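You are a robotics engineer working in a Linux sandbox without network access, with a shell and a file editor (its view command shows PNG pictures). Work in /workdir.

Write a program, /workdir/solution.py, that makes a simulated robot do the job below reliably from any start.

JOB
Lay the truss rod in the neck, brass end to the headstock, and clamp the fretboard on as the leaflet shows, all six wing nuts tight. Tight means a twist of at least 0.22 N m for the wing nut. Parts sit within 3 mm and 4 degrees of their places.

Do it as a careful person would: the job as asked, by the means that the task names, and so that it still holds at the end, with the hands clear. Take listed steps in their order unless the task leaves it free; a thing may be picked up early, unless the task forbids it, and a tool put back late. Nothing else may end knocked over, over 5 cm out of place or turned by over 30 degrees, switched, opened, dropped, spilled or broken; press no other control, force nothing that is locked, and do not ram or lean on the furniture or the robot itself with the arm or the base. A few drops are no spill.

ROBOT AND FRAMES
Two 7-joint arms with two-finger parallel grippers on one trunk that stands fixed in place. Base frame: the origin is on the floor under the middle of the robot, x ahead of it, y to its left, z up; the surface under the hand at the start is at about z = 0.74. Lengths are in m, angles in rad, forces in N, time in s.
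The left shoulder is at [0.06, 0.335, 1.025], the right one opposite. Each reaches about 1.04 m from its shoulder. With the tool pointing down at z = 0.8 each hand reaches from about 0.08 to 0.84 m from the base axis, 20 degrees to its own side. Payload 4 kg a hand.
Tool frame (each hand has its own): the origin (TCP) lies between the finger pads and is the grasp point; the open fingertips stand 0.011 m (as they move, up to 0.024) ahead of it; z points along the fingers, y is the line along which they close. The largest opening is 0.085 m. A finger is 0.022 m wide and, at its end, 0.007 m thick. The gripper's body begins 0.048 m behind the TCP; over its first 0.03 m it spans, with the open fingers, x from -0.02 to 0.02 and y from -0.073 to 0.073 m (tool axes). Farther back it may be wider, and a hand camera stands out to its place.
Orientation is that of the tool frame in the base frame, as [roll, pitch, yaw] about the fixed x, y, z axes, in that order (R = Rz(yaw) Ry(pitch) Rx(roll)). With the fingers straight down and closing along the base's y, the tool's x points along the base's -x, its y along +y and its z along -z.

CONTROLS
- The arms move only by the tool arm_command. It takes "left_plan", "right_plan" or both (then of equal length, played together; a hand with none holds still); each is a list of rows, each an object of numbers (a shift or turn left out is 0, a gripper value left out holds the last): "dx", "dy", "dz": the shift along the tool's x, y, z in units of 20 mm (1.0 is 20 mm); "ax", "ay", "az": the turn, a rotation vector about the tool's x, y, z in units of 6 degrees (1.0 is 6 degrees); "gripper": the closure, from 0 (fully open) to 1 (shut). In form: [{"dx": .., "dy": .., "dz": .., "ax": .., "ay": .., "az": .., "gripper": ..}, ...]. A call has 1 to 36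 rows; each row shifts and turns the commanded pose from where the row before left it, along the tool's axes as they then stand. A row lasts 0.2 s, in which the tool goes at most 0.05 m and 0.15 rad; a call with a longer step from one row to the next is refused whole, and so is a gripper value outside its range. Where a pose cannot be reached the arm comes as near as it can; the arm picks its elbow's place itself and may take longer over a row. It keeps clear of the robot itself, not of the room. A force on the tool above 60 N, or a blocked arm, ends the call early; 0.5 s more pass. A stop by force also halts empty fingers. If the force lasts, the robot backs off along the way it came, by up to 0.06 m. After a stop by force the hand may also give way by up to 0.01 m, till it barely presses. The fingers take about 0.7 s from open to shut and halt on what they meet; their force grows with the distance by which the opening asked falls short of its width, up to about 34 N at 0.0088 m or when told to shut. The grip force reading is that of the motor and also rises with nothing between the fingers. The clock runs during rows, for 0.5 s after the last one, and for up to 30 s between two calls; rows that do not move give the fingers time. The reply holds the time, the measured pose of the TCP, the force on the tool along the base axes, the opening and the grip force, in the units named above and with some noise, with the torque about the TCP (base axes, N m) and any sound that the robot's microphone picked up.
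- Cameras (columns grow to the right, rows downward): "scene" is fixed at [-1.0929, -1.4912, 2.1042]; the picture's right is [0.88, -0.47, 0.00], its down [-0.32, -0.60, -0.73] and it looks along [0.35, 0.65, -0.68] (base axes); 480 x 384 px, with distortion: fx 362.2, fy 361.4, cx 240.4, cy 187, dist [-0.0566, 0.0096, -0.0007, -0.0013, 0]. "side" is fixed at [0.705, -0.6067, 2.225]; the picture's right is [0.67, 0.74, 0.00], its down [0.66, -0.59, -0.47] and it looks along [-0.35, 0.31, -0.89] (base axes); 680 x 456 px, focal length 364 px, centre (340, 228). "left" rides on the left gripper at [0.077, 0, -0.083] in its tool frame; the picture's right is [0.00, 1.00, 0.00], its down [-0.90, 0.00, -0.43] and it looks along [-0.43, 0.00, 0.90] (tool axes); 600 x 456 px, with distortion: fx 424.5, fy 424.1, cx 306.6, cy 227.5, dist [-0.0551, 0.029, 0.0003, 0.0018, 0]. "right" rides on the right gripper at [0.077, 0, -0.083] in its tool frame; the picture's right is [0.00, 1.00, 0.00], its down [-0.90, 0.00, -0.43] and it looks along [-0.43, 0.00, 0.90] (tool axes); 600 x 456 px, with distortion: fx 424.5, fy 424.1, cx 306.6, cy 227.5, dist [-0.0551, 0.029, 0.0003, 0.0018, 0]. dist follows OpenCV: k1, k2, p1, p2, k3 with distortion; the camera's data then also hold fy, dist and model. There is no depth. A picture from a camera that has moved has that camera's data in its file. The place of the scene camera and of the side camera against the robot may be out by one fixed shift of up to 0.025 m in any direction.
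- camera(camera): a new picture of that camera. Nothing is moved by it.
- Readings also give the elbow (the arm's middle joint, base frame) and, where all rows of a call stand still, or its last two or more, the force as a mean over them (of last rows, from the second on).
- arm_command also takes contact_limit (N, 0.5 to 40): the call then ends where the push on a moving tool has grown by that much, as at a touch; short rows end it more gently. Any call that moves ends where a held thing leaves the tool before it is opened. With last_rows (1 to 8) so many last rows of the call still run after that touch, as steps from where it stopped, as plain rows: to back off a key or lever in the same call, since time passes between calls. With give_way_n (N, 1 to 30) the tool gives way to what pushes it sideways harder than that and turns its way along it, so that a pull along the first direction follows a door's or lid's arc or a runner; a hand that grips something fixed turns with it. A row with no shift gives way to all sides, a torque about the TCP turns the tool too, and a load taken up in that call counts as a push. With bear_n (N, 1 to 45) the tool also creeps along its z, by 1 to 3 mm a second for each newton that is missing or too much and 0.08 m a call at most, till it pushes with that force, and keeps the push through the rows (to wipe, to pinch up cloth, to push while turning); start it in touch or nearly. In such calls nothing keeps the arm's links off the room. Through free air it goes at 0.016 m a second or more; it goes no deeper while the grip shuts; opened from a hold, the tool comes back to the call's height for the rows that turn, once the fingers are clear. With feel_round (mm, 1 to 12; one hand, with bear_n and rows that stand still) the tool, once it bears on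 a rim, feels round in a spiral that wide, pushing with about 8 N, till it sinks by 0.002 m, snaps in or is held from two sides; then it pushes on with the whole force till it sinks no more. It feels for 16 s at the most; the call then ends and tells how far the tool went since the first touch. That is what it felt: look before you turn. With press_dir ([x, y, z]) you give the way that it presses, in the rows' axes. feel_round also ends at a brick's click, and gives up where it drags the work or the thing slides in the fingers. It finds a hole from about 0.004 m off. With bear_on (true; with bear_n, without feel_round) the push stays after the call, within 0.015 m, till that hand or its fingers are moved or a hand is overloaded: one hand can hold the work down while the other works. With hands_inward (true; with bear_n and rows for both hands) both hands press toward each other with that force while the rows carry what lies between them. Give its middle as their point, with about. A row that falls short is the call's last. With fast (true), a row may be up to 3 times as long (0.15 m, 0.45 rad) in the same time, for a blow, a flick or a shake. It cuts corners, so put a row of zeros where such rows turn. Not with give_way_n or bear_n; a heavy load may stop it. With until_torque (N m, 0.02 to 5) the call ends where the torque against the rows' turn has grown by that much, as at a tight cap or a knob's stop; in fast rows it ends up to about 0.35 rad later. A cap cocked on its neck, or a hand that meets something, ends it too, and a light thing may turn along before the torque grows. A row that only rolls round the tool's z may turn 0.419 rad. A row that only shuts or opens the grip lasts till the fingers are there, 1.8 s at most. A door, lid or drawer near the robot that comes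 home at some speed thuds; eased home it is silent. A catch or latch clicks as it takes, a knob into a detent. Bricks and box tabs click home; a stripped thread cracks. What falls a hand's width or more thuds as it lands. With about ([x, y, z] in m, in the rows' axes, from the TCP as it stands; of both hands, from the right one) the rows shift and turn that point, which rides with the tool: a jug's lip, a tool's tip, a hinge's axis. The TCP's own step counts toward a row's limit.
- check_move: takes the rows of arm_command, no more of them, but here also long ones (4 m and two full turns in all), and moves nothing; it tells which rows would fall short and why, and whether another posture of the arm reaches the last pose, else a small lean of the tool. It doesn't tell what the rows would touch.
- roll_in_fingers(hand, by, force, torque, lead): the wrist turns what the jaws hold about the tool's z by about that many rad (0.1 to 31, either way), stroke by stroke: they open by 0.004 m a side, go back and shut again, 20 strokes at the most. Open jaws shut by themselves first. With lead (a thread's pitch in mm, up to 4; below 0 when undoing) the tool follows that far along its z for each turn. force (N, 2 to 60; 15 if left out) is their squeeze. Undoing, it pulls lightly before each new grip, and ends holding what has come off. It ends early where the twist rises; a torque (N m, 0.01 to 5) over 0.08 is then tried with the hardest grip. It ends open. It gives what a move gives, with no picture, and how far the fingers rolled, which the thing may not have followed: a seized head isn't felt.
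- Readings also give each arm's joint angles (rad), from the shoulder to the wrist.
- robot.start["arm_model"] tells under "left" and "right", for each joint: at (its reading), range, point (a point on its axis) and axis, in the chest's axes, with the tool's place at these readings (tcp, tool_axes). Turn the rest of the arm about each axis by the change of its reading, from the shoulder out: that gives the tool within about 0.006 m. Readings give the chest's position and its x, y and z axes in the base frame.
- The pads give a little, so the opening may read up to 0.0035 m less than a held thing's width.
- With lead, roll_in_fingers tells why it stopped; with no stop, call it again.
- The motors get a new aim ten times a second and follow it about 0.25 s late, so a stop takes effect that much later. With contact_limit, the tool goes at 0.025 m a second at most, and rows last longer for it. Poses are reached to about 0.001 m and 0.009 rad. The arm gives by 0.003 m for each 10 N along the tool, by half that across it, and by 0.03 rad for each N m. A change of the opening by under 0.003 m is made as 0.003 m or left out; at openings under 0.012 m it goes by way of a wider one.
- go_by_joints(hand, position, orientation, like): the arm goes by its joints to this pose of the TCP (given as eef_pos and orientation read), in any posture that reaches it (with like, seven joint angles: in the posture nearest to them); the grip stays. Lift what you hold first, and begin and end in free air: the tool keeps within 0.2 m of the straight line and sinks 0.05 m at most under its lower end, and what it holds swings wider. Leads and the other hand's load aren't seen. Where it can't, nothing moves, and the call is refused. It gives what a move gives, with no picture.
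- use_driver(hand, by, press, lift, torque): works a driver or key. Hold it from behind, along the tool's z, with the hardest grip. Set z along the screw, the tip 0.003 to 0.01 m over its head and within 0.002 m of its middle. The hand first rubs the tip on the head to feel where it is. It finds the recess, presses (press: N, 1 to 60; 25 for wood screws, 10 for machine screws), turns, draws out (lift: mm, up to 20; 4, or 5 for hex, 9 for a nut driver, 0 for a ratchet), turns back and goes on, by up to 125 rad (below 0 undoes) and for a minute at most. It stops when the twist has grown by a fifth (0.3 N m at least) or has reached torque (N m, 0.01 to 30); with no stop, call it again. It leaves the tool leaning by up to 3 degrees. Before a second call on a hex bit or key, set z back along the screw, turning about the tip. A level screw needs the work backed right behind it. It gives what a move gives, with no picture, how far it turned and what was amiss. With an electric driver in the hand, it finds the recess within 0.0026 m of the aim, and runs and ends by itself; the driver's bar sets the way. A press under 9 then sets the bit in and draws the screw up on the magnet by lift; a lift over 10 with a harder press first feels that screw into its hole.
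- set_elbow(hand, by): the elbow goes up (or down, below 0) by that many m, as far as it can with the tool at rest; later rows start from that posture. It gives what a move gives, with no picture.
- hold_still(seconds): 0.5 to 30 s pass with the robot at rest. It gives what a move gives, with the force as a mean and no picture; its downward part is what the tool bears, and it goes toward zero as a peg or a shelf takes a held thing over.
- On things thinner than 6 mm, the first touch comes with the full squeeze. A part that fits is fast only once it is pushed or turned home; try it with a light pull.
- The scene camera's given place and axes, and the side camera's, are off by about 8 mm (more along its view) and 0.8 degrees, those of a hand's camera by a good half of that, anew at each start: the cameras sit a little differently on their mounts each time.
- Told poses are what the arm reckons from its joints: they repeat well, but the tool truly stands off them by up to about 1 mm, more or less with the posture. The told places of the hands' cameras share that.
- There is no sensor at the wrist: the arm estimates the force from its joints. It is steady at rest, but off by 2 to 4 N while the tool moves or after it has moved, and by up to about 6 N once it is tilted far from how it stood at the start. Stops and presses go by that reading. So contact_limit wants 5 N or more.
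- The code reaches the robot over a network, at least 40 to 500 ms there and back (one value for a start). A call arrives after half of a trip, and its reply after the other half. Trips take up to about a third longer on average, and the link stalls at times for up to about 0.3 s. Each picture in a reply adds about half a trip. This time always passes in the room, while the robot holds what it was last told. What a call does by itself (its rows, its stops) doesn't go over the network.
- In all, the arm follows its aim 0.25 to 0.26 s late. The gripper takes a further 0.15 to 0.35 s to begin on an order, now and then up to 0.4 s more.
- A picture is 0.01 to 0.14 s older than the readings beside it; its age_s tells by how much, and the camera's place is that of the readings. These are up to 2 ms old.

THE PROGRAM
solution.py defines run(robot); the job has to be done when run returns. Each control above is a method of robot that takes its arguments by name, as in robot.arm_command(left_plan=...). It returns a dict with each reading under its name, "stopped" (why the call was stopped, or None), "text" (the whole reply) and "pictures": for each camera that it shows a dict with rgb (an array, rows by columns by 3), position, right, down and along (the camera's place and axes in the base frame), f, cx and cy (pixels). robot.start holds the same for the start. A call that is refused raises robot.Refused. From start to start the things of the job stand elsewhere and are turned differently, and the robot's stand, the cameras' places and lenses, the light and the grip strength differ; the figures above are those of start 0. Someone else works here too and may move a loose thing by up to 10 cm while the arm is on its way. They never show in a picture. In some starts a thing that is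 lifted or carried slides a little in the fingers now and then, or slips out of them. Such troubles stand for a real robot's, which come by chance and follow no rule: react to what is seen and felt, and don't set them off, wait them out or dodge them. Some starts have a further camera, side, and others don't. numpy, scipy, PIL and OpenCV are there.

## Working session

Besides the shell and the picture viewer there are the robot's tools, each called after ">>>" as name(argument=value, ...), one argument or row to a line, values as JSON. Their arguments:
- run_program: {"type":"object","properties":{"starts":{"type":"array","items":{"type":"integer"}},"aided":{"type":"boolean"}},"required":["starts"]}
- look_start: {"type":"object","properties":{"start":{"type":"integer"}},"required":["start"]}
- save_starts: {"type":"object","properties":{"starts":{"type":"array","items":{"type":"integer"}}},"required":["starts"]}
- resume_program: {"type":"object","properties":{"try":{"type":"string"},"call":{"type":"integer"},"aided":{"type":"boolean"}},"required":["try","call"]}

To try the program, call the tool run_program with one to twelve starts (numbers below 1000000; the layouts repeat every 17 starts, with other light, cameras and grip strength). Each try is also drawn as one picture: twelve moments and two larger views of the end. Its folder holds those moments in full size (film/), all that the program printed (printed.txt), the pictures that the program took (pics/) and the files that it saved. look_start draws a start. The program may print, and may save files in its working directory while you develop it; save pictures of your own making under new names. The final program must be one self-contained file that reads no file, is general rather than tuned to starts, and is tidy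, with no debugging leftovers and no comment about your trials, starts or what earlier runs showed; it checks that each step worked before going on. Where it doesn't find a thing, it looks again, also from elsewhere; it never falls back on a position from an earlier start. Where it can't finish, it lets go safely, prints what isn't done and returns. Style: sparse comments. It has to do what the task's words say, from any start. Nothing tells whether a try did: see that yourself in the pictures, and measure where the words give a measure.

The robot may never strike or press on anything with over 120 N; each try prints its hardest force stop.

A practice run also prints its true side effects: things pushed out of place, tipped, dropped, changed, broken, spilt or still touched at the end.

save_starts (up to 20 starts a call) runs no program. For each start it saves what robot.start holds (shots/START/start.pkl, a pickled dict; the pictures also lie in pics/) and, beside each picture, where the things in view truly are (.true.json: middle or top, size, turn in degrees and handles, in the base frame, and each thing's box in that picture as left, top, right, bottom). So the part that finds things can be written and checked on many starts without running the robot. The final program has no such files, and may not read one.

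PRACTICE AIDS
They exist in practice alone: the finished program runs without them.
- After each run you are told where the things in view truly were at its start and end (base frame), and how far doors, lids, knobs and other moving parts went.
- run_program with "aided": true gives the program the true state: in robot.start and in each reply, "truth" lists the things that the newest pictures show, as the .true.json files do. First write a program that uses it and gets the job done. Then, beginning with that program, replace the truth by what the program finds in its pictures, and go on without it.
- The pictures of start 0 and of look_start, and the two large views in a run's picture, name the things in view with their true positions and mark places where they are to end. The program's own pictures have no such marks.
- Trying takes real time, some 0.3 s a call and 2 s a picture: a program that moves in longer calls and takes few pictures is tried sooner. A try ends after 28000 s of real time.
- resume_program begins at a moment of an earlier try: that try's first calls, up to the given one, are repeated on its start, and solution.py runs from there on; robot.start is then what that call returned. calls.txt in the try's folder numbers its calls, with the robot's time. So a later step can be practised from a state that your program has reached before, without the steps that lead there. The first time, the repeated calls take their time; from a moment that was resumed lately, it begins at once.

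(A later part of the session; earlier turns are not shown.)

```bash
cd /workdir && cat src/c_parts.py src/d_find.py
```

```text
# ---------------------------------------------------------------- the parts
# A part's frame lies in the middle of its top face, with x along it (toward the headstock) and z up.

NECK_TOP = 47.5
PIN_HOLES = np.array([(-195.0, 12, 0), (195, -12, 0)])
CHANNEL = (-203.6, 222.8, 3.6)
PIN_TOP, BAR_TOP, STUD_TOP = 19.5, 42.0, 53.5
PITCH, LEAD_IN = 1.25, 3.6
STUDS = np.array([(x, y, STUD_TOP) for x in (-150, 0, 150) for y in (47, -47)], float)
TAPER = [(-235, -28.3), (235, -21), (235, 21), (-235, 28.3)]

NECK = join(polygon(rectangle(*CHANNEL)[::-1], 0, DARKER, 5),
            *(line((x, -2.2, 0), (x, 2.2, 0), Z, X * s, DARKER, 1) for x, s in ((CHANNEL[0], 1), (CHANNEL[1], -1))),
            *(ring(hole, 2.8, DARKER, hole=True, count=24) for hole in PIN_HOLES),
            pick(*(lambda e: (e, e.point[:, 0] < 234))(polygon(TAPER, 0, LESS_RED, 8, outline=True))))

FINGERS = join(*(part for s in (-1, 1) for part in (
    line((11, s * 43.9, -24), (11, s * 43.9, 4), X, -s * Y, DARKER, 2),
    line((11, s * 49, -24), (11, s * 49, -3), X, s * Y, DARKER, 2),
    line((11, s * 44.8, -26.4), (11, s * 48.2, -26.4), X, -Z, DARKER, 0.7),
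    line((10, s * 43.5, 8.7), (10, s * 48, 8.7), X, Z, -DARKER, 0.7),
    line((-5, s * 42.5, 10.8), (5, s * 42.5, 10.8), -s * Y, Z, -DARKER, 1.5),
    line((-11, s * 42.5, -18), (-11, s * 42.5, 4), -s * Y, -X, -DARKER, 2))))

JIG_BOXES = [Box((-256, -66, -NECK_TOP), (426, 66, -22)), Box((-235, -28, -22), (0, 28, 0)),
             Box((0, -24.6, -22), (235, 24.6, 0)), Box((235, -39, -22), (417, 39, 0))]
STUD_BOXES = [Box(stud - (4, 4, 76), stud + (4, 4, 0)) for stud in STUDS]
LEAFLET_BOX = Box((-216, -130, 0), (216, 3, 305), frame(axes=rot(X * 30 * DEG)))
REST_BOXES = [Box((-152, -35, -23), (152, 35, -14)), *(Box((x - 7, -33, -14), (x + 7, 33, -6)) for x in (-130, 130))]


def block(corners, height, colour, step):
    """The outline of a prism."""
    return join(polygon(corners, 0, colour, step, outline=True), polygon(corners, -height, colour, step, -Z, True))


def rod_edges(eye):
    across = unit((eye + Z * 4.5) * (0, 1, 1))
    parts = []
    for out in (np.cross(X, across), np.cross(across, X)):
        rim = np.sign(out) * (0, 1, 2.5) + out * 2 - Z * 4.5
        parts.append(line(rim - X * 196, rim + X * 186, across, out, LESS_BLUE, 5))
    ends = ((-212.3, ANY, False), (-199.8, LESS_BLUE, False), (190.3, LESS_BLUE, False), (212.3, LESS_YELLOW, True))
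    return join(*parts, *(line((x, -1.6, 0), (x, 1.6, 0), Z, X * np.sign(x), colour, 0.5, outline)
                          for x, colour, outline in ends))


def pin_edges(eye):
    ends = ((0, Z), (-30, -Z))
    return join(flanks(eye, -Z * 28.5, 27, 2.5, ANY, 1.0), *(ring(Z * z, 1.8, ANY, face=face) for z, face in ends),
                *(ring(Z * z - face, 2.5, ANY, face=face, outline=True) for z, face in ends))


DOTS = [(x, 0) for x in (149.7, 89.6, 36.1, -11.6, -125.5, -155.6, -182.2)] + [(-73.5, 10), (-73.5, -10)]
FRETBOARD_EDGES = join(block(TAPER, 6, ANY, 12), *(ring((x, y, 0), 3.1, DARKER) for x, y in DOTS),
                       *(ring(hole, 2.9, ANY, hole=True) for hole in PIN_HOLES))
CAUL_EDGES = join(polygon(rectangle(-220, 220, 25), 0, DARKER),
                  *(ring(hole, 3.2, DARKER, hole=True, count=24) for hole in PIN_HOLES))
BAR_EDGES = join(block(rectangle(-62, 62, 12.4), 11.5, LESS_RED, 3),
                 *(ring((x, 0, 0), 4.85, DARKER, hole=True, count=24) for x in (-47, 47)))
BOARD_EDGES = join(block(rectangle(-85, 85, 70), 9, LESS_RED, 6),
                   polygon([(-45, -60), (45, -60), (45, -36), (-45, -36)], 12, DARKER, 3))
BOARD_PINS = np.array([(-28.0, -48, 32), (28, -48, 32)])

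# The wing nut's frame lies in the middle of its underside, with x along the wings.
WING = np.array([(8.5, 2.4), (11.5, 3.4), (19.3, 12.3), (19.3, 17.8), (16.3, 20.7), (12.6, 20.3), (6.6, 10)])
WING_HALF, HUB, BORE, HUB_TOP = 1.6, 8.3, 4.15, 10.0
HUB_FACES = ((0, -Z), (HUB_TOP, Z))
NUT_EDGES = join(
    *(line((s * a[0], t * WING_HALF, a[1]), (s * b[0], t * WING_HALF, b[1]), t * Y,
           unit((s * (b - a)[1], 0, (a - b)[0])), ANY, 1.5)
      for a, b in zip(WING, WING[1:]) for s in (-1, 1) for t in (-1, 1)),
    *(ring(Z * z, radius, ANY, radius == BORE, 32, face) for z, face in HUB_FACES for radius in (BORE, HUB)),
    *(edges_at(e.point, e.along, e.beyond, e.face, ANY, True)
      for e in (ring(Z * z, HUB, ANY, False, 32, face) for z, face in HUB_FACES)))


def nut_surface(step=1.6):
    """Evenly spread points on a wing nut, and their normals."""
    spots = []
    for a, b in itertools.product(np.arange(-19.6, 21, step), repeat=2):
        if BORE < np.hypot(a, b) < HUB:
            spots += [(a, b, z, *face) for z, face in HUB_FACES]
        if cv2.pointPolygonTest(np.float32(WING), (abs(a), b), False) > 0 and (abs(a) > HUB or b > HUB_TOP):
            spots += [(a, s * WING_HALF, b, *(s * Y)) for s in (-1, 1)]
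    for angle, z in itertools.product(np.arange(0, 2 * np.pi, step / HUB), np.arange(step / 2, HUB_TOP, step)):
        out = rot(Z * angle) @ X
        spots.append((*(out * HUB + Z * z), *out))
    for (a, b), s, y in itertools.product(zip(WING, WING[1:]), (-1, 1), (-step / 2, step / 2)):
        out = unit(b - a)[::-1] * (1, -1)
        spots += [(s * x, y, z, s * out[0], 0, out[1]) for x, z in np.linspace(a, b, round(norm(b - a) / step) + 1)[1:]]
    return np.hsplit(np.array(spots, np.float32), 2)


NUT_POINTS, NUT_NORMALS = nut_surface()

# Where the jaws may take a part: the line along which they close, and how far below it the fingertips may reach.
Pinch = namedtuple("Pinch", "point axis width depths cost")


class Part:
    def __init__(self, name, edges, boxes, pinches=(), leans=(0,), skews=(0,), rolls=(0,), spare=12.0, cloud=None):
        self.name, self.edges, self.boxes, self.pinches, self.spare = name, edges, boxes, pinches, spare
        self.leans, self.skews, self.rolls = (np.unique([a, np.negative(a)]) * DEG for a in (leans, skews, rolls))
        self.cloud = np.concatenate([box.surface(5) for box in boxes]) if cloud is None else cloud
        self.long = np.ptp(self.cloud[:, 0]) > 300


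ROD = Part("truss rod", rod_edges, [Box((-212.5, -3, -9), (212.5, 3, 0))],
           [Pinch((x, 0, 0), Y, 6, (5.5,), abs(x) / 40) for x in (0, -15, 15)], (0, 10), rolls=(0, 4, 8, 12))
FRETBOARD = Part("fretboard", FRETBOARD_EDGES, [Box((-235, -27, -6), (0, 27, 0)), Box((0, -23.5, -6), (235, 23.5, 0))],
                 [Pinch((x, 0, 0), Y, 49.3 - 0.031 * x, (6,), abs(x + 25) / 40) for x in (-25, 22)], (0, 10, 20), spare=10)
CAUL = Part("caul", CAUL_EDGES, [Box((-220, -25, -24), (220, 25, 0))],
            [Pinch((x, 0, 0), Y, 50, (20,), 0) for x in (-22, 22)], (0, 10, 20, 30), spare=10)
BAR = Part("clamp bar", BAR_EDGES, [Box((-62, -12.5, -12), (62, 12.5, 0))],
           [Pinch((x, 0, 0), Y, 25, (10.3,), abs(x) / 40) for x in (0, -18, 18)], range(0, 51, 10), (0, 15, 30, 45, 55), (0, 5))
PIN = Part("pin", pin_edges, [Box((-2.5, -2.5, -30), (2.5, 2.5, 0))],
           [Pinch((0, 0, 0), rot(Z * a * DEG) @ Y, 5, (11,), 0) for a in range(0, 180, 15)], (0, 8, 16, 24, 32))
BOARD = Part("nut board", BOARD_EDGES, [Box((-85, -70, -9), (85, 70, 0)), Box((-45, -60, 0), (45, -36, 12)),
                                        *(Box((x - 3, y - 3, 0), (x + 3, y + 3, 12)) for x in (-57.5, 0, 57.5) for y in (2, 46))])
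BY_HUB = Pinch((0, 0, 9), Y, 17, (7.5,), 0)
BY_TIPS = Pinch((0, 0, 15), X, 39, (7.2, 5, 3), 0)
BY_ENDS = Pinch((0, 0, 10), Z, 18, (7.2, 5, 3), 0)
NUT = Part("wing nut", NUT_EDGES, [Box((-7.5, -7.5, 0), (7.5, 7.5, 10)), Box((-19.5, -1.6, 9), (19.5, 1.6, 21)), Box((-14, -1.6, 3), (14, 1.6, 9))],
           [BY_HUB, BY_TIPS, BY_ENDS], (0, 10, 20, 30, 36, 45, 54, 60), (0, 12, 24), (0, 8), cloud=NUT_POINTS[::3])


class Thing:
    def __init__(self, part, pose):
        self.part, self.pose, self.fitted = part, pose, False

    @property
    def boxes(self):
        return [box.placed(self.pose) for box in self.part.boxes]

    @property
    def middle(self):
        return carry(self.pose, self.part.cloud.mean(0))


# ---------------------------------------------------------------- finding things

class Tints:
    """Colours as logarithms against the bench's."""

    def __init__(self, image):
        r, g, b = np.moveaxis(np.log(image + 0.015), -1, 0)
        self.red, self.yellow, self.light = r - g, g - b, g


class Map(Tints):
    """Views laid flat on a level plane."""

    def __init__(self, views, z, blockers=(), area=None, step=2.0):
        self.step = step
        self.points = np.stack(np.meshgrid(np.arange(200, 1020, step), np.arange(-800, 800, step), z, indexing="ij"), -1)[:, :, 0]
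        shape = self.points.shape[:2]
        image, best = np.ones((*shape, 3), np.float32), np.zeros(shape)
        for view in views:
            uv = view.project(self.points.reshape(-1, 3)).reshape(*shape, 2)
            eye = view.camera[:3, 3]
            worth = (sample(view.free_mask(blockers), uv) > 0.99) * (eye[2] - z) / norm(self.points - eye) ** 3
            blur = 0.4 * step * view.focal[0] / (eye[2] - z)
            image[worth > best] = sample(cv2.GaussianBlur(view.image, (0, 0), blur), uv)[worth > best]
            best = np.maximum(best, worth)
        super().__init__(image)
        self.seen = best > 0
        if area is not None:
            self.seen &= above(area, self.points)

    def match(self, likeness, outline, yaws, count=1, band=8.0):
        """The best places for an outline that is like that inside and unlike it in a band around, with their scores."""
        like = (likeness(self) * self.seen).astype(np.float32)
        half = int((norm(np.array(outline)).max() + band) / self.step) + 2

        def corners(yaw, middle):
            return [np.int32((np.array(outline) @ rot(Z * yaw)[:2, :2].T / self.step + middle)[:, ::-1] * 16)]

        def best_at(yaw):
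            inside = cv2.fillPoly(np.zeros((2 * half + 1,) * 2, np.uint8), corners(yaw, half), 1, shift=4)
            around = (cv2.distanceTransform(1 - inside, cv2.DIST_L2, 3) <= band / self.step) - inside
            kernel = np.float32(inside / inside.sum() - 0.5 * around / around.sum())
            score = cv2.filter2D(like, -1, kernel, borderType=cv2.BORDER_CONSTANT)
            return float(score.max()), yaw, np.unravel_index(score.argmax(), score.shape)

        found = []
        for _ in range(count):
            score, yaw, cell = max(map(best_at, yaws))
            found.append((flat(*self.points[cell], yaw), score))
            cv2.fillPoly(like, corners(yaw, cell), 0, shift=4)
        return found


def above(box, points):
    return box.distance(points * (1, 1, 0) + Z * box.pose[2, 3]) < 0


def bench_colour(views, bench):
    """The commonest colour in front of the robot."""
    points = np.array([(x, y, bench) for x in range(300, 900, 10) for y in range(-400, 400, 10)], float)
    colours = np.log(1.0 + np.concatenate([sample(v.rgb, v.project(points[v.sees(points)])[None])[0] for v in views]))
    spots = np.c_[np.diff(colours) / 0.04, colours[:, 1] / 0.15]
    near = norm(spots[::20, None] - spots) < 1
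    return np.exp(colours[near[near.sum(1).argmax()]].mean(0)).astype(np.float32)


def ramp(values, none, full):
    return np.clip((values - none) / (full - none), 0, 1)


def neck_like(m):
    return ramp(m.red, 0.1, 0.18) * ramp(m.red, 0.5, 0.4) * ramp(m.light, -0.85, -0.6) * ramp(m.yellow, -0.02, 0.04)


def bench_like(m):
    return ramp(np.abs(m.red), 0.1, 0.06) * ramp(np.abs(m.yellow), 0.14, 0.08) * ramp(m.light, -0.6, -0.45)


def paper_like(m):
    return ramp(m.yellow, -0.06, -0.14) * ramp(m.light, -0.5, -0.2)


def rod_like(m):
    return ramp(m.yellow, -0.15, -0.45) * ramp(m.red, -0.05, -0.25)


def fretboard_like(m):
    return ramp(m.light, -0.5, -0.75) * ramp(m.red, 0.05, 0.12) * ramp(m.red, 0.5, 0.4) * ramp(m.yellow, 0.08, 0.02)


def caul_like(m):
    around = cv2.GaussianBlur(np.clip(m.light, -0.3, 0.3), (0, 0), 40 / m.step)
    return bench_like(m) * ramp(m.light - around, -0.1, 0.2)


def board_like(m):
    return ramp(m.red, 0.08, 0.14) * ramp(m.red, 0.5, 0.4) * ramp(m.light, -0.3, -0.45) * ramp(m.yellow, -0.02, 0.04)


def bar_like(m):
    return ramp(m.red, 0.4, 0.6)


def steel_like(m):
    return ramp(m.yellow, -0.07, -0.17) * ramp(m.red, -0.35, -0.25) * ramp(m.red, 0.1, 0.0)


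def find_bench(views, z):
    """The bench's top as a box."""
    m = Map(views, z, step=4.0)
    labels, _ = ndimage.label(ndimage.binary_opening((bench_like(m) > 0.5) & m.seen, iterations=2))
    points = m.points[labels == np.bincount(labels.ravel())[1:].argmax() + 1]
    return Box(points.min(0) - Z * 100, points.max(0))


def find_jig(views, z):
    m = Map(views, z + NECK_TOP)
    side = [(-235, 28), (235, 21), (273, 38), (387, 38), (417, 12)]
    body = side + [(x, -y) for x, y in side[::-1]]
    pose, score = m.match(neck_like, body, np.pi / 2 + np.arange(-12, 12.1, 1.5) * DEG)[0]
    return pose if score > 0.3 else None


def find_leaflet(views, bench):
    """The pose of the leaflet's lower edge."""
    m = Map(views, bench.corners()[-1, 2], area=bench)
    pose, score = m.match(paper_like, rectangle(-210, 210, 10), np.pi / 2 + np.arange(-30, 31) * DEG)[0]
    return pose @ frame((0, 11, 0)) if score > 0.5 else None


def find_patches(views, likeness, z, areas, blockers, bench):
    """Where patches of some colour and of an area in that range lie on the bench, the best seen first."""
    found = []
    for view in views:
        free = view.free_mask(blockers)
        like = likeness(Tints(cv2.GaussianBlur(view.image, (0, 0), 0.8))) * free > 0.5
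        _, _, stats, middles = cv2.connectedComponentsWithStats(np.uint8(ndimage.binary_closing(like)))
        for (left, top, wide, high, pixels), uv in zip(stats[1:], middles[1:]):
            point = view.on_level(uv, z)
            way = view.camera[:3, 3] - point
            scale = norm(way) / view.focal[0]
            if areas[0] < pixels * scale ** 2 < areas[1] and max(wide, high) * scale < 75 and above(bench.grown(-6), point):
                whole = free[max(top - 2, 0):top + high + 2, max(left - 2, 0):left + wide + 2].all()
                found.append((norm(way) / unit(way)[2] ** 2 * (1 if whole else 3), point))
    points = []
    for _, point in sorted(found, key=lambda item: item[0]):
        if all(norm(point - other) > 20 for other in points):
            points.append(point)
    return points


def steel_maps(views, blockers=()):
    """For each view +1 where it shows bare steel, -1 where it does not and 0 where something is in the way."""
    return [(2 * steel_like(Tints(cv2.GaussianBlur(v.image, (0, 0), 0.7))) - 1) * v.free_mask(blockers) for v in views]


def nut_scores(views, maps, places, axes):
    """How well nut poses explain the steel in the pictures. Faces that mirror the bench do not look like steel."""
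    scores = 0
    for view, steel in zip(views, maps):
        sight = np.einsum("ni,nij->nj", unit(view.camera[:3, 3] - places), axes)
        facing = sight @ NUT_NORMALS.T
        upward = 2 * facing * (axes[:, 2] @ NUT_NORMALS.T) - (sight * axes[:, 2]).sum(1)[:, None]
        weight = np.maximum(facing, 0) * ramp(upward, -0.25, 0.15)
        middle = places.mean(0)
        slopes = (view.project(middle + np.eye(3)) - view.project(middle - np.eye(3))) / 2
        uv = view.project(places)[:, None] + NUT_POINTS @ (axes.transpose(0, 2, 1) @ slopes)
        scores += (sample(steel, uv) * weight).sum(1)
    return scores / len(views)


def fit_nut(views, point, floor, blockers=()):
    """Search all poses of a wing nut about a point. Returns the best with its score."""
    chance = np.random.default_rng(0)
    maps = steel_maps(views, blockers)
    turns = Rotation.from_quat(chance.normal(size=(3000, 4)))
    middles = point + chance.normal(size=(3000, 3)) * (2, 2, 4)
    for generation in range(14):
        width = 0.75 ** generation
        axes = turns.as_matrix()
        places = middles - 10 * axes[:, :, 2]
        blurred = [cv2.GaussianBlur(steel, (0, 0), 0.5 + 3 * width) for steel in maps]
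        sunk = np.maximum(floor - 0.5 - places[:, 2] - (axes[:, 2] @ NUT_POINTS.T).min(1), 0)
        scores = nut_scores(views, blurred, places, axes) - 2 * sunk
        order = np.argsort(-scores)
        best = frame(places[order[0]], axes[order[0]]), scores[order[0]]
        parents = np.repeat(order[:max(10, int(150 * width))], 10 if generation < 5 else 20)
        steps = chance.normal(size=(len(parents), 6)) * width * (np.diff(parents, prepend=-1) == 0)[:, None]
        turns, middles = Rotation.from_rotvec(0.25 * steps[:, 3:]) * turns[parents], middles[parents] + 2.5 * steps[:, :3]
    return best


LOOKS = [(BOARD, 1, board_like, rectangle(-85, 85, 70), 9), (ROD, 1, rod_like, rectangle(-196, 196, 3.5), 9),
         (FRETBOARD, 1, fretboard_like, TAPER, 23), (CAUL, 1, caul_like, rectangle(-220, 220, 25), 24),
         (BAR, 3, bar_like, rectangle(-62, 62, 12.5), 12)]


def fit_flat(views, part, pose, span, blockers=()):
    pose = search(views, part.edges, pose, span, blockers)
    return refine(views, part.edges, pose, (3, 3, 0.7, 0.002, 0.0007, 0.03), blockers)


def find_flat(views, level, part, likeness, outline, yaw, count):
    """Poses of flat parts, which mostly lie along the jig."""
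    found = []
    for turns in ([np.arange(-10, 11)] if part.long else []) + [np.arange(-90, 90, 1.5 if part.long else 4)]:
        found = [pose for pose, score in level.match(likeness, outline, yaw + turns * DEG, count) if score > 0.45]
        if len(found) == count:
            break
    span = (10, 6, (1.5 if part.long else 4) * DEG)
    return [max((fit_flat(views, part, pose @ flat(0, 0, 0, turn), span) for turn in (0, np.pi)), key=lambda fit: fit[1])[0]
            for pose in found]
```

```bash
cd /workdir && cat src/e_arm.py src/f_cell.py
```

```text
# ---------------------------------------------------------------- the arms

UPPER_ARM, FOREARM, WRIST = 420.8, 314.3, 309.5
OPEN = 85.0


def hand_axes(camera_side, lean=0.0, toward=None):
    """Fingers down with the camera on the side of that heading, then leaning toward a heading (the same if left out)."""
    toward = camera_side if toward is None else toward
    return rot(np.array([np.sin(toward), -np.cos(toward), 0]) * lean) @ rot(Z * (camera_side + np.pi)) @ DOWN


def lean_of(pose):
    return angle_between(pose[:3, 2], -Z)


def straightened(pose):
    return frame(pose[:3, 3], swing(pose[:3, 2], -Z) @ pose[:3, :3])


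class Arm:
    def __init__(self, cell, name):
        self.cell, self.name = cell, name
        self.side = 1 if name == "left" else -1
        self.shoulder = np.array([60.0, 335 * self.side, 1025])
        self.base, self.mount = np.eye(4), MOUNT
        self.bench_colour = np.float32([165, 146, 117])
        self.offset = np.array(cell.readings["pictures"][name]["position"]) * 1000 - (self.told @ MOUNT)[:3, 3]
        self.told_aim, self.moves = self.told, 0
        self.load, self.in_hand = None, None
        self.closure = 1 - min(self.opening / OPEN, 1)

    def reading(self, what):
        return np.array(self.cell.readings[f"{self.name}_{what}"], float)

    @property
    def told(self):
        return frame(self.reading("eef_pos") * 1000, Rotation.from_euler("xyz", self.reading("orientation")).as_matrix())

    @property
    def tool(self):
        return self.base @ self.told

    @property
    def aim(self):
        return self.base @ self.told_aim

    @property
    def opening(self):
        return float(self.reading("width")) * 1000

    @property
    def force(self):
        return self.reading("ft_force")

    def clouds(self, opening):
        """Points on the hand and on what it holds."""
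        return hand_clouds(round(opening)) + ([carry(self.in_hand, self.load.part.cloud)] if self.load else [])

    def bearing(self, point):
        return np.arctan2(*(point - self.shoulder)[1::-1])

    def level_heading(self, pose):
        return heading(straightened(pose))

    def twist(self, pose):
        """About where the last joint stands in this pose."""
        return wrap(-self.side * (self.level_heading(pose) - self.bearing(pose[:3, 3] - WRIST * pose[:3, 2])))

    def stretch(self, pose):
        return norm(pose[:3, 3] - WRIST * pose[:3, 2] - self.shoulder)

    def reaches(self, pose, slack=0.0):
        """With a slack of 1 right up to the joints' ends."""
        wrist = pose[:3, 3] - WRIST * pose[:3, 2]
        span = norm(wrist - self.shoulder)
        if not 290 - 30 * slack < span < 724 + 9 * slack or wrist[0] < 190 - 50 * slack or wrist[2] < 850 - 20 * slack:
            return False
        if abs(self.twist(pose)) > 2.75 + 0.4 * slack:
            return False
        along = unit(wrist - self.shoulder)
        part = (UPPER_ARM ** 2 - FOREARM ** 2 + span ** 2) / (2 * span)
        elbow = self.shoulder + along * part + unit(Z - along * along[2]) * np.sqrt(max(UPPER_ARM ** 2 - part ** 2, 0))
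        return angle_between(wrist - elbow, pose[:3, 2]) < 1.9 + 0.12 * slack

    def raised(self, pose, z):
        """The pose at that height or above, drawn in as far as the arm's length demands."""
        pose = shifted(pose, Z * max(0, z - pose[2, 3]))
        inward = unit((self.shoulder - pose[:3, 3] + WRIST * pose[:3, 2]) * (1, 1, 0))
        options = [shifted(pose, inward * far) for far in range(0, 200, 10)]
        return next((option for option in options if self.reaches(option, 0.6)), pose)

    def strain(self, pose):
        stretch = self.stretch(pose)
        return 0.06 * self.twist(pose) ** 2 + max(stretch - 680, 0) / 100 + max(400 - stretch, 0) / 200 + stretch / 2000

    def play(self, poses, closures=None, **options):
        """Send poses as rows. Returns why the motion ended early, or None."""
        for first in range(0, len(poses), 36):
            rows, before = [], self.aim
            for k, pose in enumerate(poses[first:first + 36], first):
                step, before = inv(before) @ pose, pose
                values = np.r_[step[:3, 3] / 20, rotvec(step) / (6 * DEG)]
                rows.append(dict(zip(("dx", "dy", "dz", "ax", "ay", "az"), values.tolist())))
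                if closures is not None and closures[k] != self.closure:
                    self.closure = rows[-1]["gripper"] = closures[k]
            stopped = self.cell.call("arm_command", **{f"{self.name}_plan": rows}, **options)
            self.told_aim = inv(self.base) @ before
            if self.load:
                self.load.pose = self.tool @ self.in_hand
            lag = difference(self.told, self.told_aim)
            if stopped or "bear_n" in options or norm(lag[:3]) > 8 or norm(lag[3:]) > 4 * DEG:
                self.told_aim, self.moves = self.told, 0
                if stopped or "bear_n" not in options:
                    return stopped or "the arm fell short"
        return None

    def line(self, start, goal, step=40.0, turn=0.13):
        """Poses along a straight, eased way. The hand turns the way round that its last joint allows."""
        twist = self.twist(start)
        if np.array_equal(start, self.aim):
            joint = self.reading("joint angles")[6]
            twist = joint + wrap(twist - joint) if abs(twist) > 2.4 else twist
        bearings = [self.bearing(pose[:3, 3] - WRIST * pose[:3, 2]) for pose in (start, goal)]
        first = self.level_heading(start)
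        spin = wrap(bearings[1] - bearings[0]) - self.side * (self.twist(goal) - twist)
        leans = [rotvec(swing(-Z, pose[:3, 2])) for pose in (start, goal)]
        rows = max(norm(goal[:3, 3] - start[:3, 3]) / step, (abs(spin) + norm(leans[1] - leans[0])) / turn)
        pace = np.ones(max(int(np.ceil(rows)), 1))
        pace = np.r_[0.5, pace, 0.5] if rows > 1.5 else pace
        return [frame(start[:3, 3] + (goal[:3, 3] - start[:3, 3]) * s,
                      rot(leans[0] + (leans[1] - leans[0]) * s) @ hand_axes(first + spin * s))
                for s in np.cumsum(pace) / pace.sum()]

    def route(self, goals, **pace):
        poses = [self.aim]
        for goal in goals:
            poses += self.line(poses[-1], goal, **pace)
        return poses[1:]

    def move(self, *goals, opening=None, **pace):
        """Through free air."""
        poses = self.route(goals, **pace)
        stopped = self.play(poses, None if opening is None else [1 - opening / OPEN] * len(poses))
        if stopped:
            raise Trouble(f"the {self.name} hand was stopped on its way: {stopped}")
        self.moves += 1
        self.told_aim = nudged(self.told_aim, difference(self.told, self.told_aim) / min(self.moves + 1, 7))

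    def square_up(self, goal):
        """The motors turn the hand in steps: try aims near the goal till one leaves it true about the vertical."""
        for k in range(8):
            if abs(difference(self.tool, goal)[5]) < 0.1 * DEG:
                break
            self.play([nudged(goal, np.r_[0, 0, 0, np.cos(2.4 * k), np.sin(2.4 * k), 0.5 * np.cos(1.5 * k)] * 0.35 * DEG)] * 2)

    def slide(self, shifts, **options):
        """Through these shifts from where the tool is aimed."""
        return self.play([shifted(self.aim, shift) for shift in shifts], **options)

    def spin(self, angle, centre=None, **options):
        """Turn clockwise, as seen from above, about an upright axis through centre."""
        centre, count = frame(self.aim[:3, 3] if centre is None else centre), int(np.ceil(abs(angle) / 0.3))
        return self.play([centre @ flat(0, 0, 0, -angle * (k + 1) / count) @ inv(centre) @ self.aim for k in range(count)], **options)

    def roll(self, angle, **options):
        stopped = self.cell.call("roll_in_fingers", hand=self.name, by=angle, lead=PITCH, **options)
        self.told_aim, self.moves, self.closure = self.told, 0, 1 - self.opening / OPEN
        return stopped

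    def jaws(self, opening):
        self.play([self.aim] * 2, [1 - opening / OPEN] * 2)

    def feel(self, way, limit=6.0, step=1.0):
        """Go that way until something is touched. Returns how far the tool went."""
        start, count = self.tool[:3, 3], int(np.ceil(norm(way) / step))
        self.slide([way * (k + 1) / count for k in range(count)], contact_limit=limit)
        return (self.tool[:3, 3] - start) @ unit(way)

    def feel_round(self, width, force=8.0):
        """Bear down and feel for a hole. Returns how far the tool sank."""
        start = self.tool[2, 3]
        self.play([self.aim] * 2, bear_n=force, feel_round=width, press_dir=(-self.aim[2, :3]).tolist())
        return start - self.tool[2, 3]

    def look(self):
        return View(self, self.cell.picture(self.name))

    def view_poses(self, target, distance, twists, slants):
        """Poses in reach from which the camera looks at target; a slant of 0 is straight down."""
        target = np.asarray(target, float)
        for slant, twist in itertools.product(slants, twists):
            axes = hand_axes(self.bearing(target) - self.side * twist, 25.5 * DEG - slant)
            pose = frame(target - axes @ (MOUNT[:3, 3] + MOUNT[:3, 2] * distance), axes)
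            if self.reaches(pose):
                yield pose


# ---------------------------------------------------------------- the work cell

class Cell:
    """The robot and what it knows of the bench."""

    def __init__(self, robot):
        self.robot, self.readings, self.report = robot, dict(robot.start), ""
        self.left, self.right = Arm(self, "left"), Arm(self, "right")
        self.arms = (self.left, self.right)
        self.level, self.bench, self.jig, self.leaflet = 740.0, None, None, []
        self.fixtures, self.things = [], []

    def call(self, control, **arguments):
        try:
            reply = getattr(self.robot, control)(**arguments)
        except self.robot.Refused as refusal:
            raise Trouble(f"{control} was refused: {refusal}") from refusal
        self.readings.update(reply)
        self.report = reply["text"]
        return reply["stopped"]

    def picture(self, camera):
        return self.robot.camera(camera=camera)["pictures"][camera]

    def nearest(self, point):
        return min(self.arms, key=lambda arm: norm(point - arm.shoulder))

    def loose(self, part):
        return [thing for thing in self.things if thing.part is part and not thing.fitted]

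    def boxes(self, skip=()):
        skip = [*skip, *(arm.load for arm in self.arms)]
        return self.fixtures + [box for thing in self.things if thing not in skip for box in thing.boxes]

    def obstacles(self, arm, skip=()):
        """All that stands in an arm's way, the other hand included."""
        other = self.arms[arm is self.left]
        hand = [box.grown(12).placed(other.tool) for box in HAND_BODY + finger_boxes(other.opening)]
        return Obstacles(self.boxes(skip) + hand + (other.load.boxes if other.load else []))

    def ways(self, arm, goal):
        """Ways to a pose, the lowest first."""
        yield [goal]
        start = arm.aim
        for z, straighten in itertools.product((max(start[2, 3], goal[2, 3]), 850, 905, 950, 1020), range(3)):
            up = arm.raised(straightened(start) if straighten else start, z)
            over = arm.raised(straightened(goal) if straighten > 1 else goal, z)
            middle = arm.line(up, over, step=10)
            middle = middle[len(middle) // 2]
            yield [up, over, goal]
            for x in (660, 560):
                if middle[0, 3] > x:
                    yield [up, shifted(middle, X * (x - middle[0, 3])), over, goal]

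    def travel(self, arm, goal, opening=None):
        obstacles, clouds = self.obstacles(arm), arm.clouds(max(arm.opening, opening or 0))
        need = min(14, obstacles.gap(clouds, arm.aim), obstacles.gap(clouds, goal)) - 0.5
        pace = dict(step=22, turn=0.06) if arm.load and arm.load.part.long else {}
        for slack in (0.7, 1.2):
            for way in self.ways(arm, goal):
                poses = arm.route(way, step=15, turn=0.1)
                if all(arm.reaches(pose, slack) for pose in poses) and all(obstacles.gap(clouds, pose) > need for pose in poses):
                    return arm.move(*way, opening=opening, **pace)
        raise Trouble(f"the {arm.name} hand has no free way")

    def park(self, arm):
        rest = frame((330, 500 * arm.side, 1080), hand_axes(0.3 * arm.side))
        if norm(arm.aim[:3, 3] - rest[:3, 3]) > 20:
            self.travel(arm, rest)

    def clear_for(self, arm):
        """Take the other hand out of the way, unless it holds something."""
        other = self.arms[arm is self.left]
        if not other.load:
            self.park(other)

    def inspect(self, arm, point, distance=180.0, slants=(0.1,), skip=()):
        """Pictures of a point from different sides, at about these slants."""
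        self.clear_for(arm)
        obstacles, blockers = self.obstacles(arm), self.obstacles(arm, skip).boxes
        poses = [pose for far in (distance, 1.4 * distance)
                 for pose in arm.view_poses(point, far, np.arange(-2.4, 2.5, 0.6), np.arange(-0.45, 0.95, 0.15))]
        views = []
        for slant in slants:
            def cost(pose):
                way = (pose @ MOUNT)[:3, 3] - point
                alike = sum(angle_between(way, view.camera[:3, 3] - point) < 0.5 for view in views)
                effort = 5 * abs(arm.twist(pose) - arm.twist(arm.aim)) + 12 * lean_of(pose)
                return effort + 60 * abs(angle_between(way, Z) - slant) + 0.4 * norm(way) + 100 * alike

            for pose in sorted(poses, key=cost):
                hidden = any(box.hides((pose @ MOUNT)[:3, 3], point[None] + Z * 8, 3)[0] for box in blockers)
                if not hidden and obstacles.gap(hand_clouds(OPEN), pose) > 20:
                    self.travel(arm, pose, OPEN)
                    views.append(arm.look())
                    break
        return views

    def survey(self, spots=((690, 300), (380, 300))):
        views = []
        for arm in self.arms:
            self.clear_for(arm)
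            for x, y in spots:
                self.travel(arm, next(arm.view_poses((x, y * arm.side, self.level), 530, (0,), (0, -0.2))), OPEN)
                views.append(arm.look())
        return views

    def set_up(self):
        """Find the jig and the room around it, and calibrate the hands' cameras on it."""
        self.fixtures = [Box((200, -900, 0), (1100, 900, self.level + 110))]
        views = self.survey()
        for arm in self.arms:
            arm.bench_colour = bench_colour([view for view in views if view.arm is arm], self.level)
        self.jig = find_jig(views, self.level)
        if self.jig is None:
            raise Trouble("the neck in its jig is not to be seen")
        self.calibrate([view for arm in self.arms[::-1] for view in self.calibration_views(arm)])
        self.bench = find_bench(views, self.level)
        leaflet = find_leaflet(views, self.bench)
        self.leaflet = [] if leaflet is None else [LEAFLET_BOX.placed(leaflet)]
        self.fixtures = [Box((200, -1000, 600), (1300, 1000, self.level)), *self.leaflet,
                         *(box.placed(self.jig) for box in JIG_BOXES + STUD_BOXES)]
        self.take_stock(views)
        self.fixtures += [box.placed(thing.pose) for thing in self.loose(FRETBOARD) for box in REST_BOXES]

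    def calibration_views(self, arm):
        self.clear_for(arm)
        ends = carry(self.jig, [(-190, 0, 0), (205, 0, 0)])
        spots = [p for p in np.linspace(*ends, 20) if norm((p - arm.shoulder)[:2]) < 630] or [ends[int(arm.side > 0)]]
        outer, inner = (spots[-1], spots[0]) if arm is self.left else (spots[0], spots[-1])
        views = []
        for target, distance, twist, slant in ((outer, 200, 1.7, 0.45), (inner, 230, 1.2, 0.2), (inner, 200, 0, 0),
                                               (outer, 330, 0, 0.45), (outer, 200, -0.6, 0.1), (outer, 220, -1.8, 0.45)):
            for pose in arm.view_poses(target, distance, (twist, twist / 2), (slant, 0.2, 0)):
                self.travel(arm, shifted(pose, Z * max(0, self.level + 150 - pose[2, 3])))
                views.append(arm.look())
                break
        return views

    def calibrate(self, views):
        """Fit the cameras' mounts, the arms' places and the jig to pictures of the neck and of the fingers."""
        first, middle = self.jig, frame(self.jig[:3, 3])
        spread = 2 * [5, 5, 5, 0.01, 0.01, 0.01, 0.4, 0.4, 0.4, 0.001, 0.001, 0.001] + [10, 10, 0.3, 2e-4, 2e-4, 0.03]

        def apply(x):
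            for arm, own in zip(self.arms, x[:24].reshape(2, 12)):
                arm.mount, arm.base = nudged(MOUNT, own[:6]), nudged(middle, own[6:]) @ inv(middle)
            self.jig = nudged(first, x[24:])

        def misses(x):
            apply(x)
            return np.concatenate([t.misses(self.jig) for t in neck] + [t.misses(None) for t in fingers])

        neck, fingers, x = [], [], np.zeros(30)
        for view in views:
            pose, share = refine([view], NECK, search([view], NECK, first, (24, 16, 1.5 * DEG)), (5, 5, 5, 0.01, 0.01, 0.02))
            neck += traces([view], NECK, pose, 2) if share > 0.5 else []
        for scale, reach in ((3, 5), (1.2, 3), (0.7, 2), (0.5, 2)):
            if len(neck) < 8:
                raise Trouble("the neck is not seen clearly")
            x = solve(misses, np.concatenate([t.weight for t in neck] + [0.3 * t.weight for t in fingers]), spread, scale, x, 2)
            apply(x)
            neck, fingers = traces(views, NECK, self.jig, reach), traces(views, FINGERS, None, 3 * reach)
        if agreement(neck, self.jig) < 0.7:
            raise Trouble("the cameras' pictures of the neck do not agree")
        self.level = self.jig[2, 3] - NECK_TOP

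    def take_stock(self, views):
        """Find all loose things anew."""
        self.things = [thing for thing in self.things if thing.fitted]
        hidden = self.leaflet + [box for thing in self.things for box in thing.boxes]
        for part, count, likeness, outline, height in LOOKS:
            count -= sum(thing.part is part for thing in self.things)
            if count:
                level = Map(views, self.level + height, hidden, self.bench)
                found = find_flat(views, level, part, likeness, outline, heading(self.jig), count)
                self.things += [Thing(part, pose) for pose in found]
        for board in self.loose(BOARD):
            self.things += [Thing(PIN, board.pose @ frame(top)) for top in BOARD_PINS]
        hidden += [box.grown(6).placed(self.jig) for box in STUD_BOXES] + [box.grown(2) for rod in self.loose(ROD) for box in rod.boxes]
        for point in find_patches(views, steel_like, self.level + 11, (100, 900), hidden, self.bench):
            self.things.append(Thing(NUT, frame(point - Z * 11)))
```

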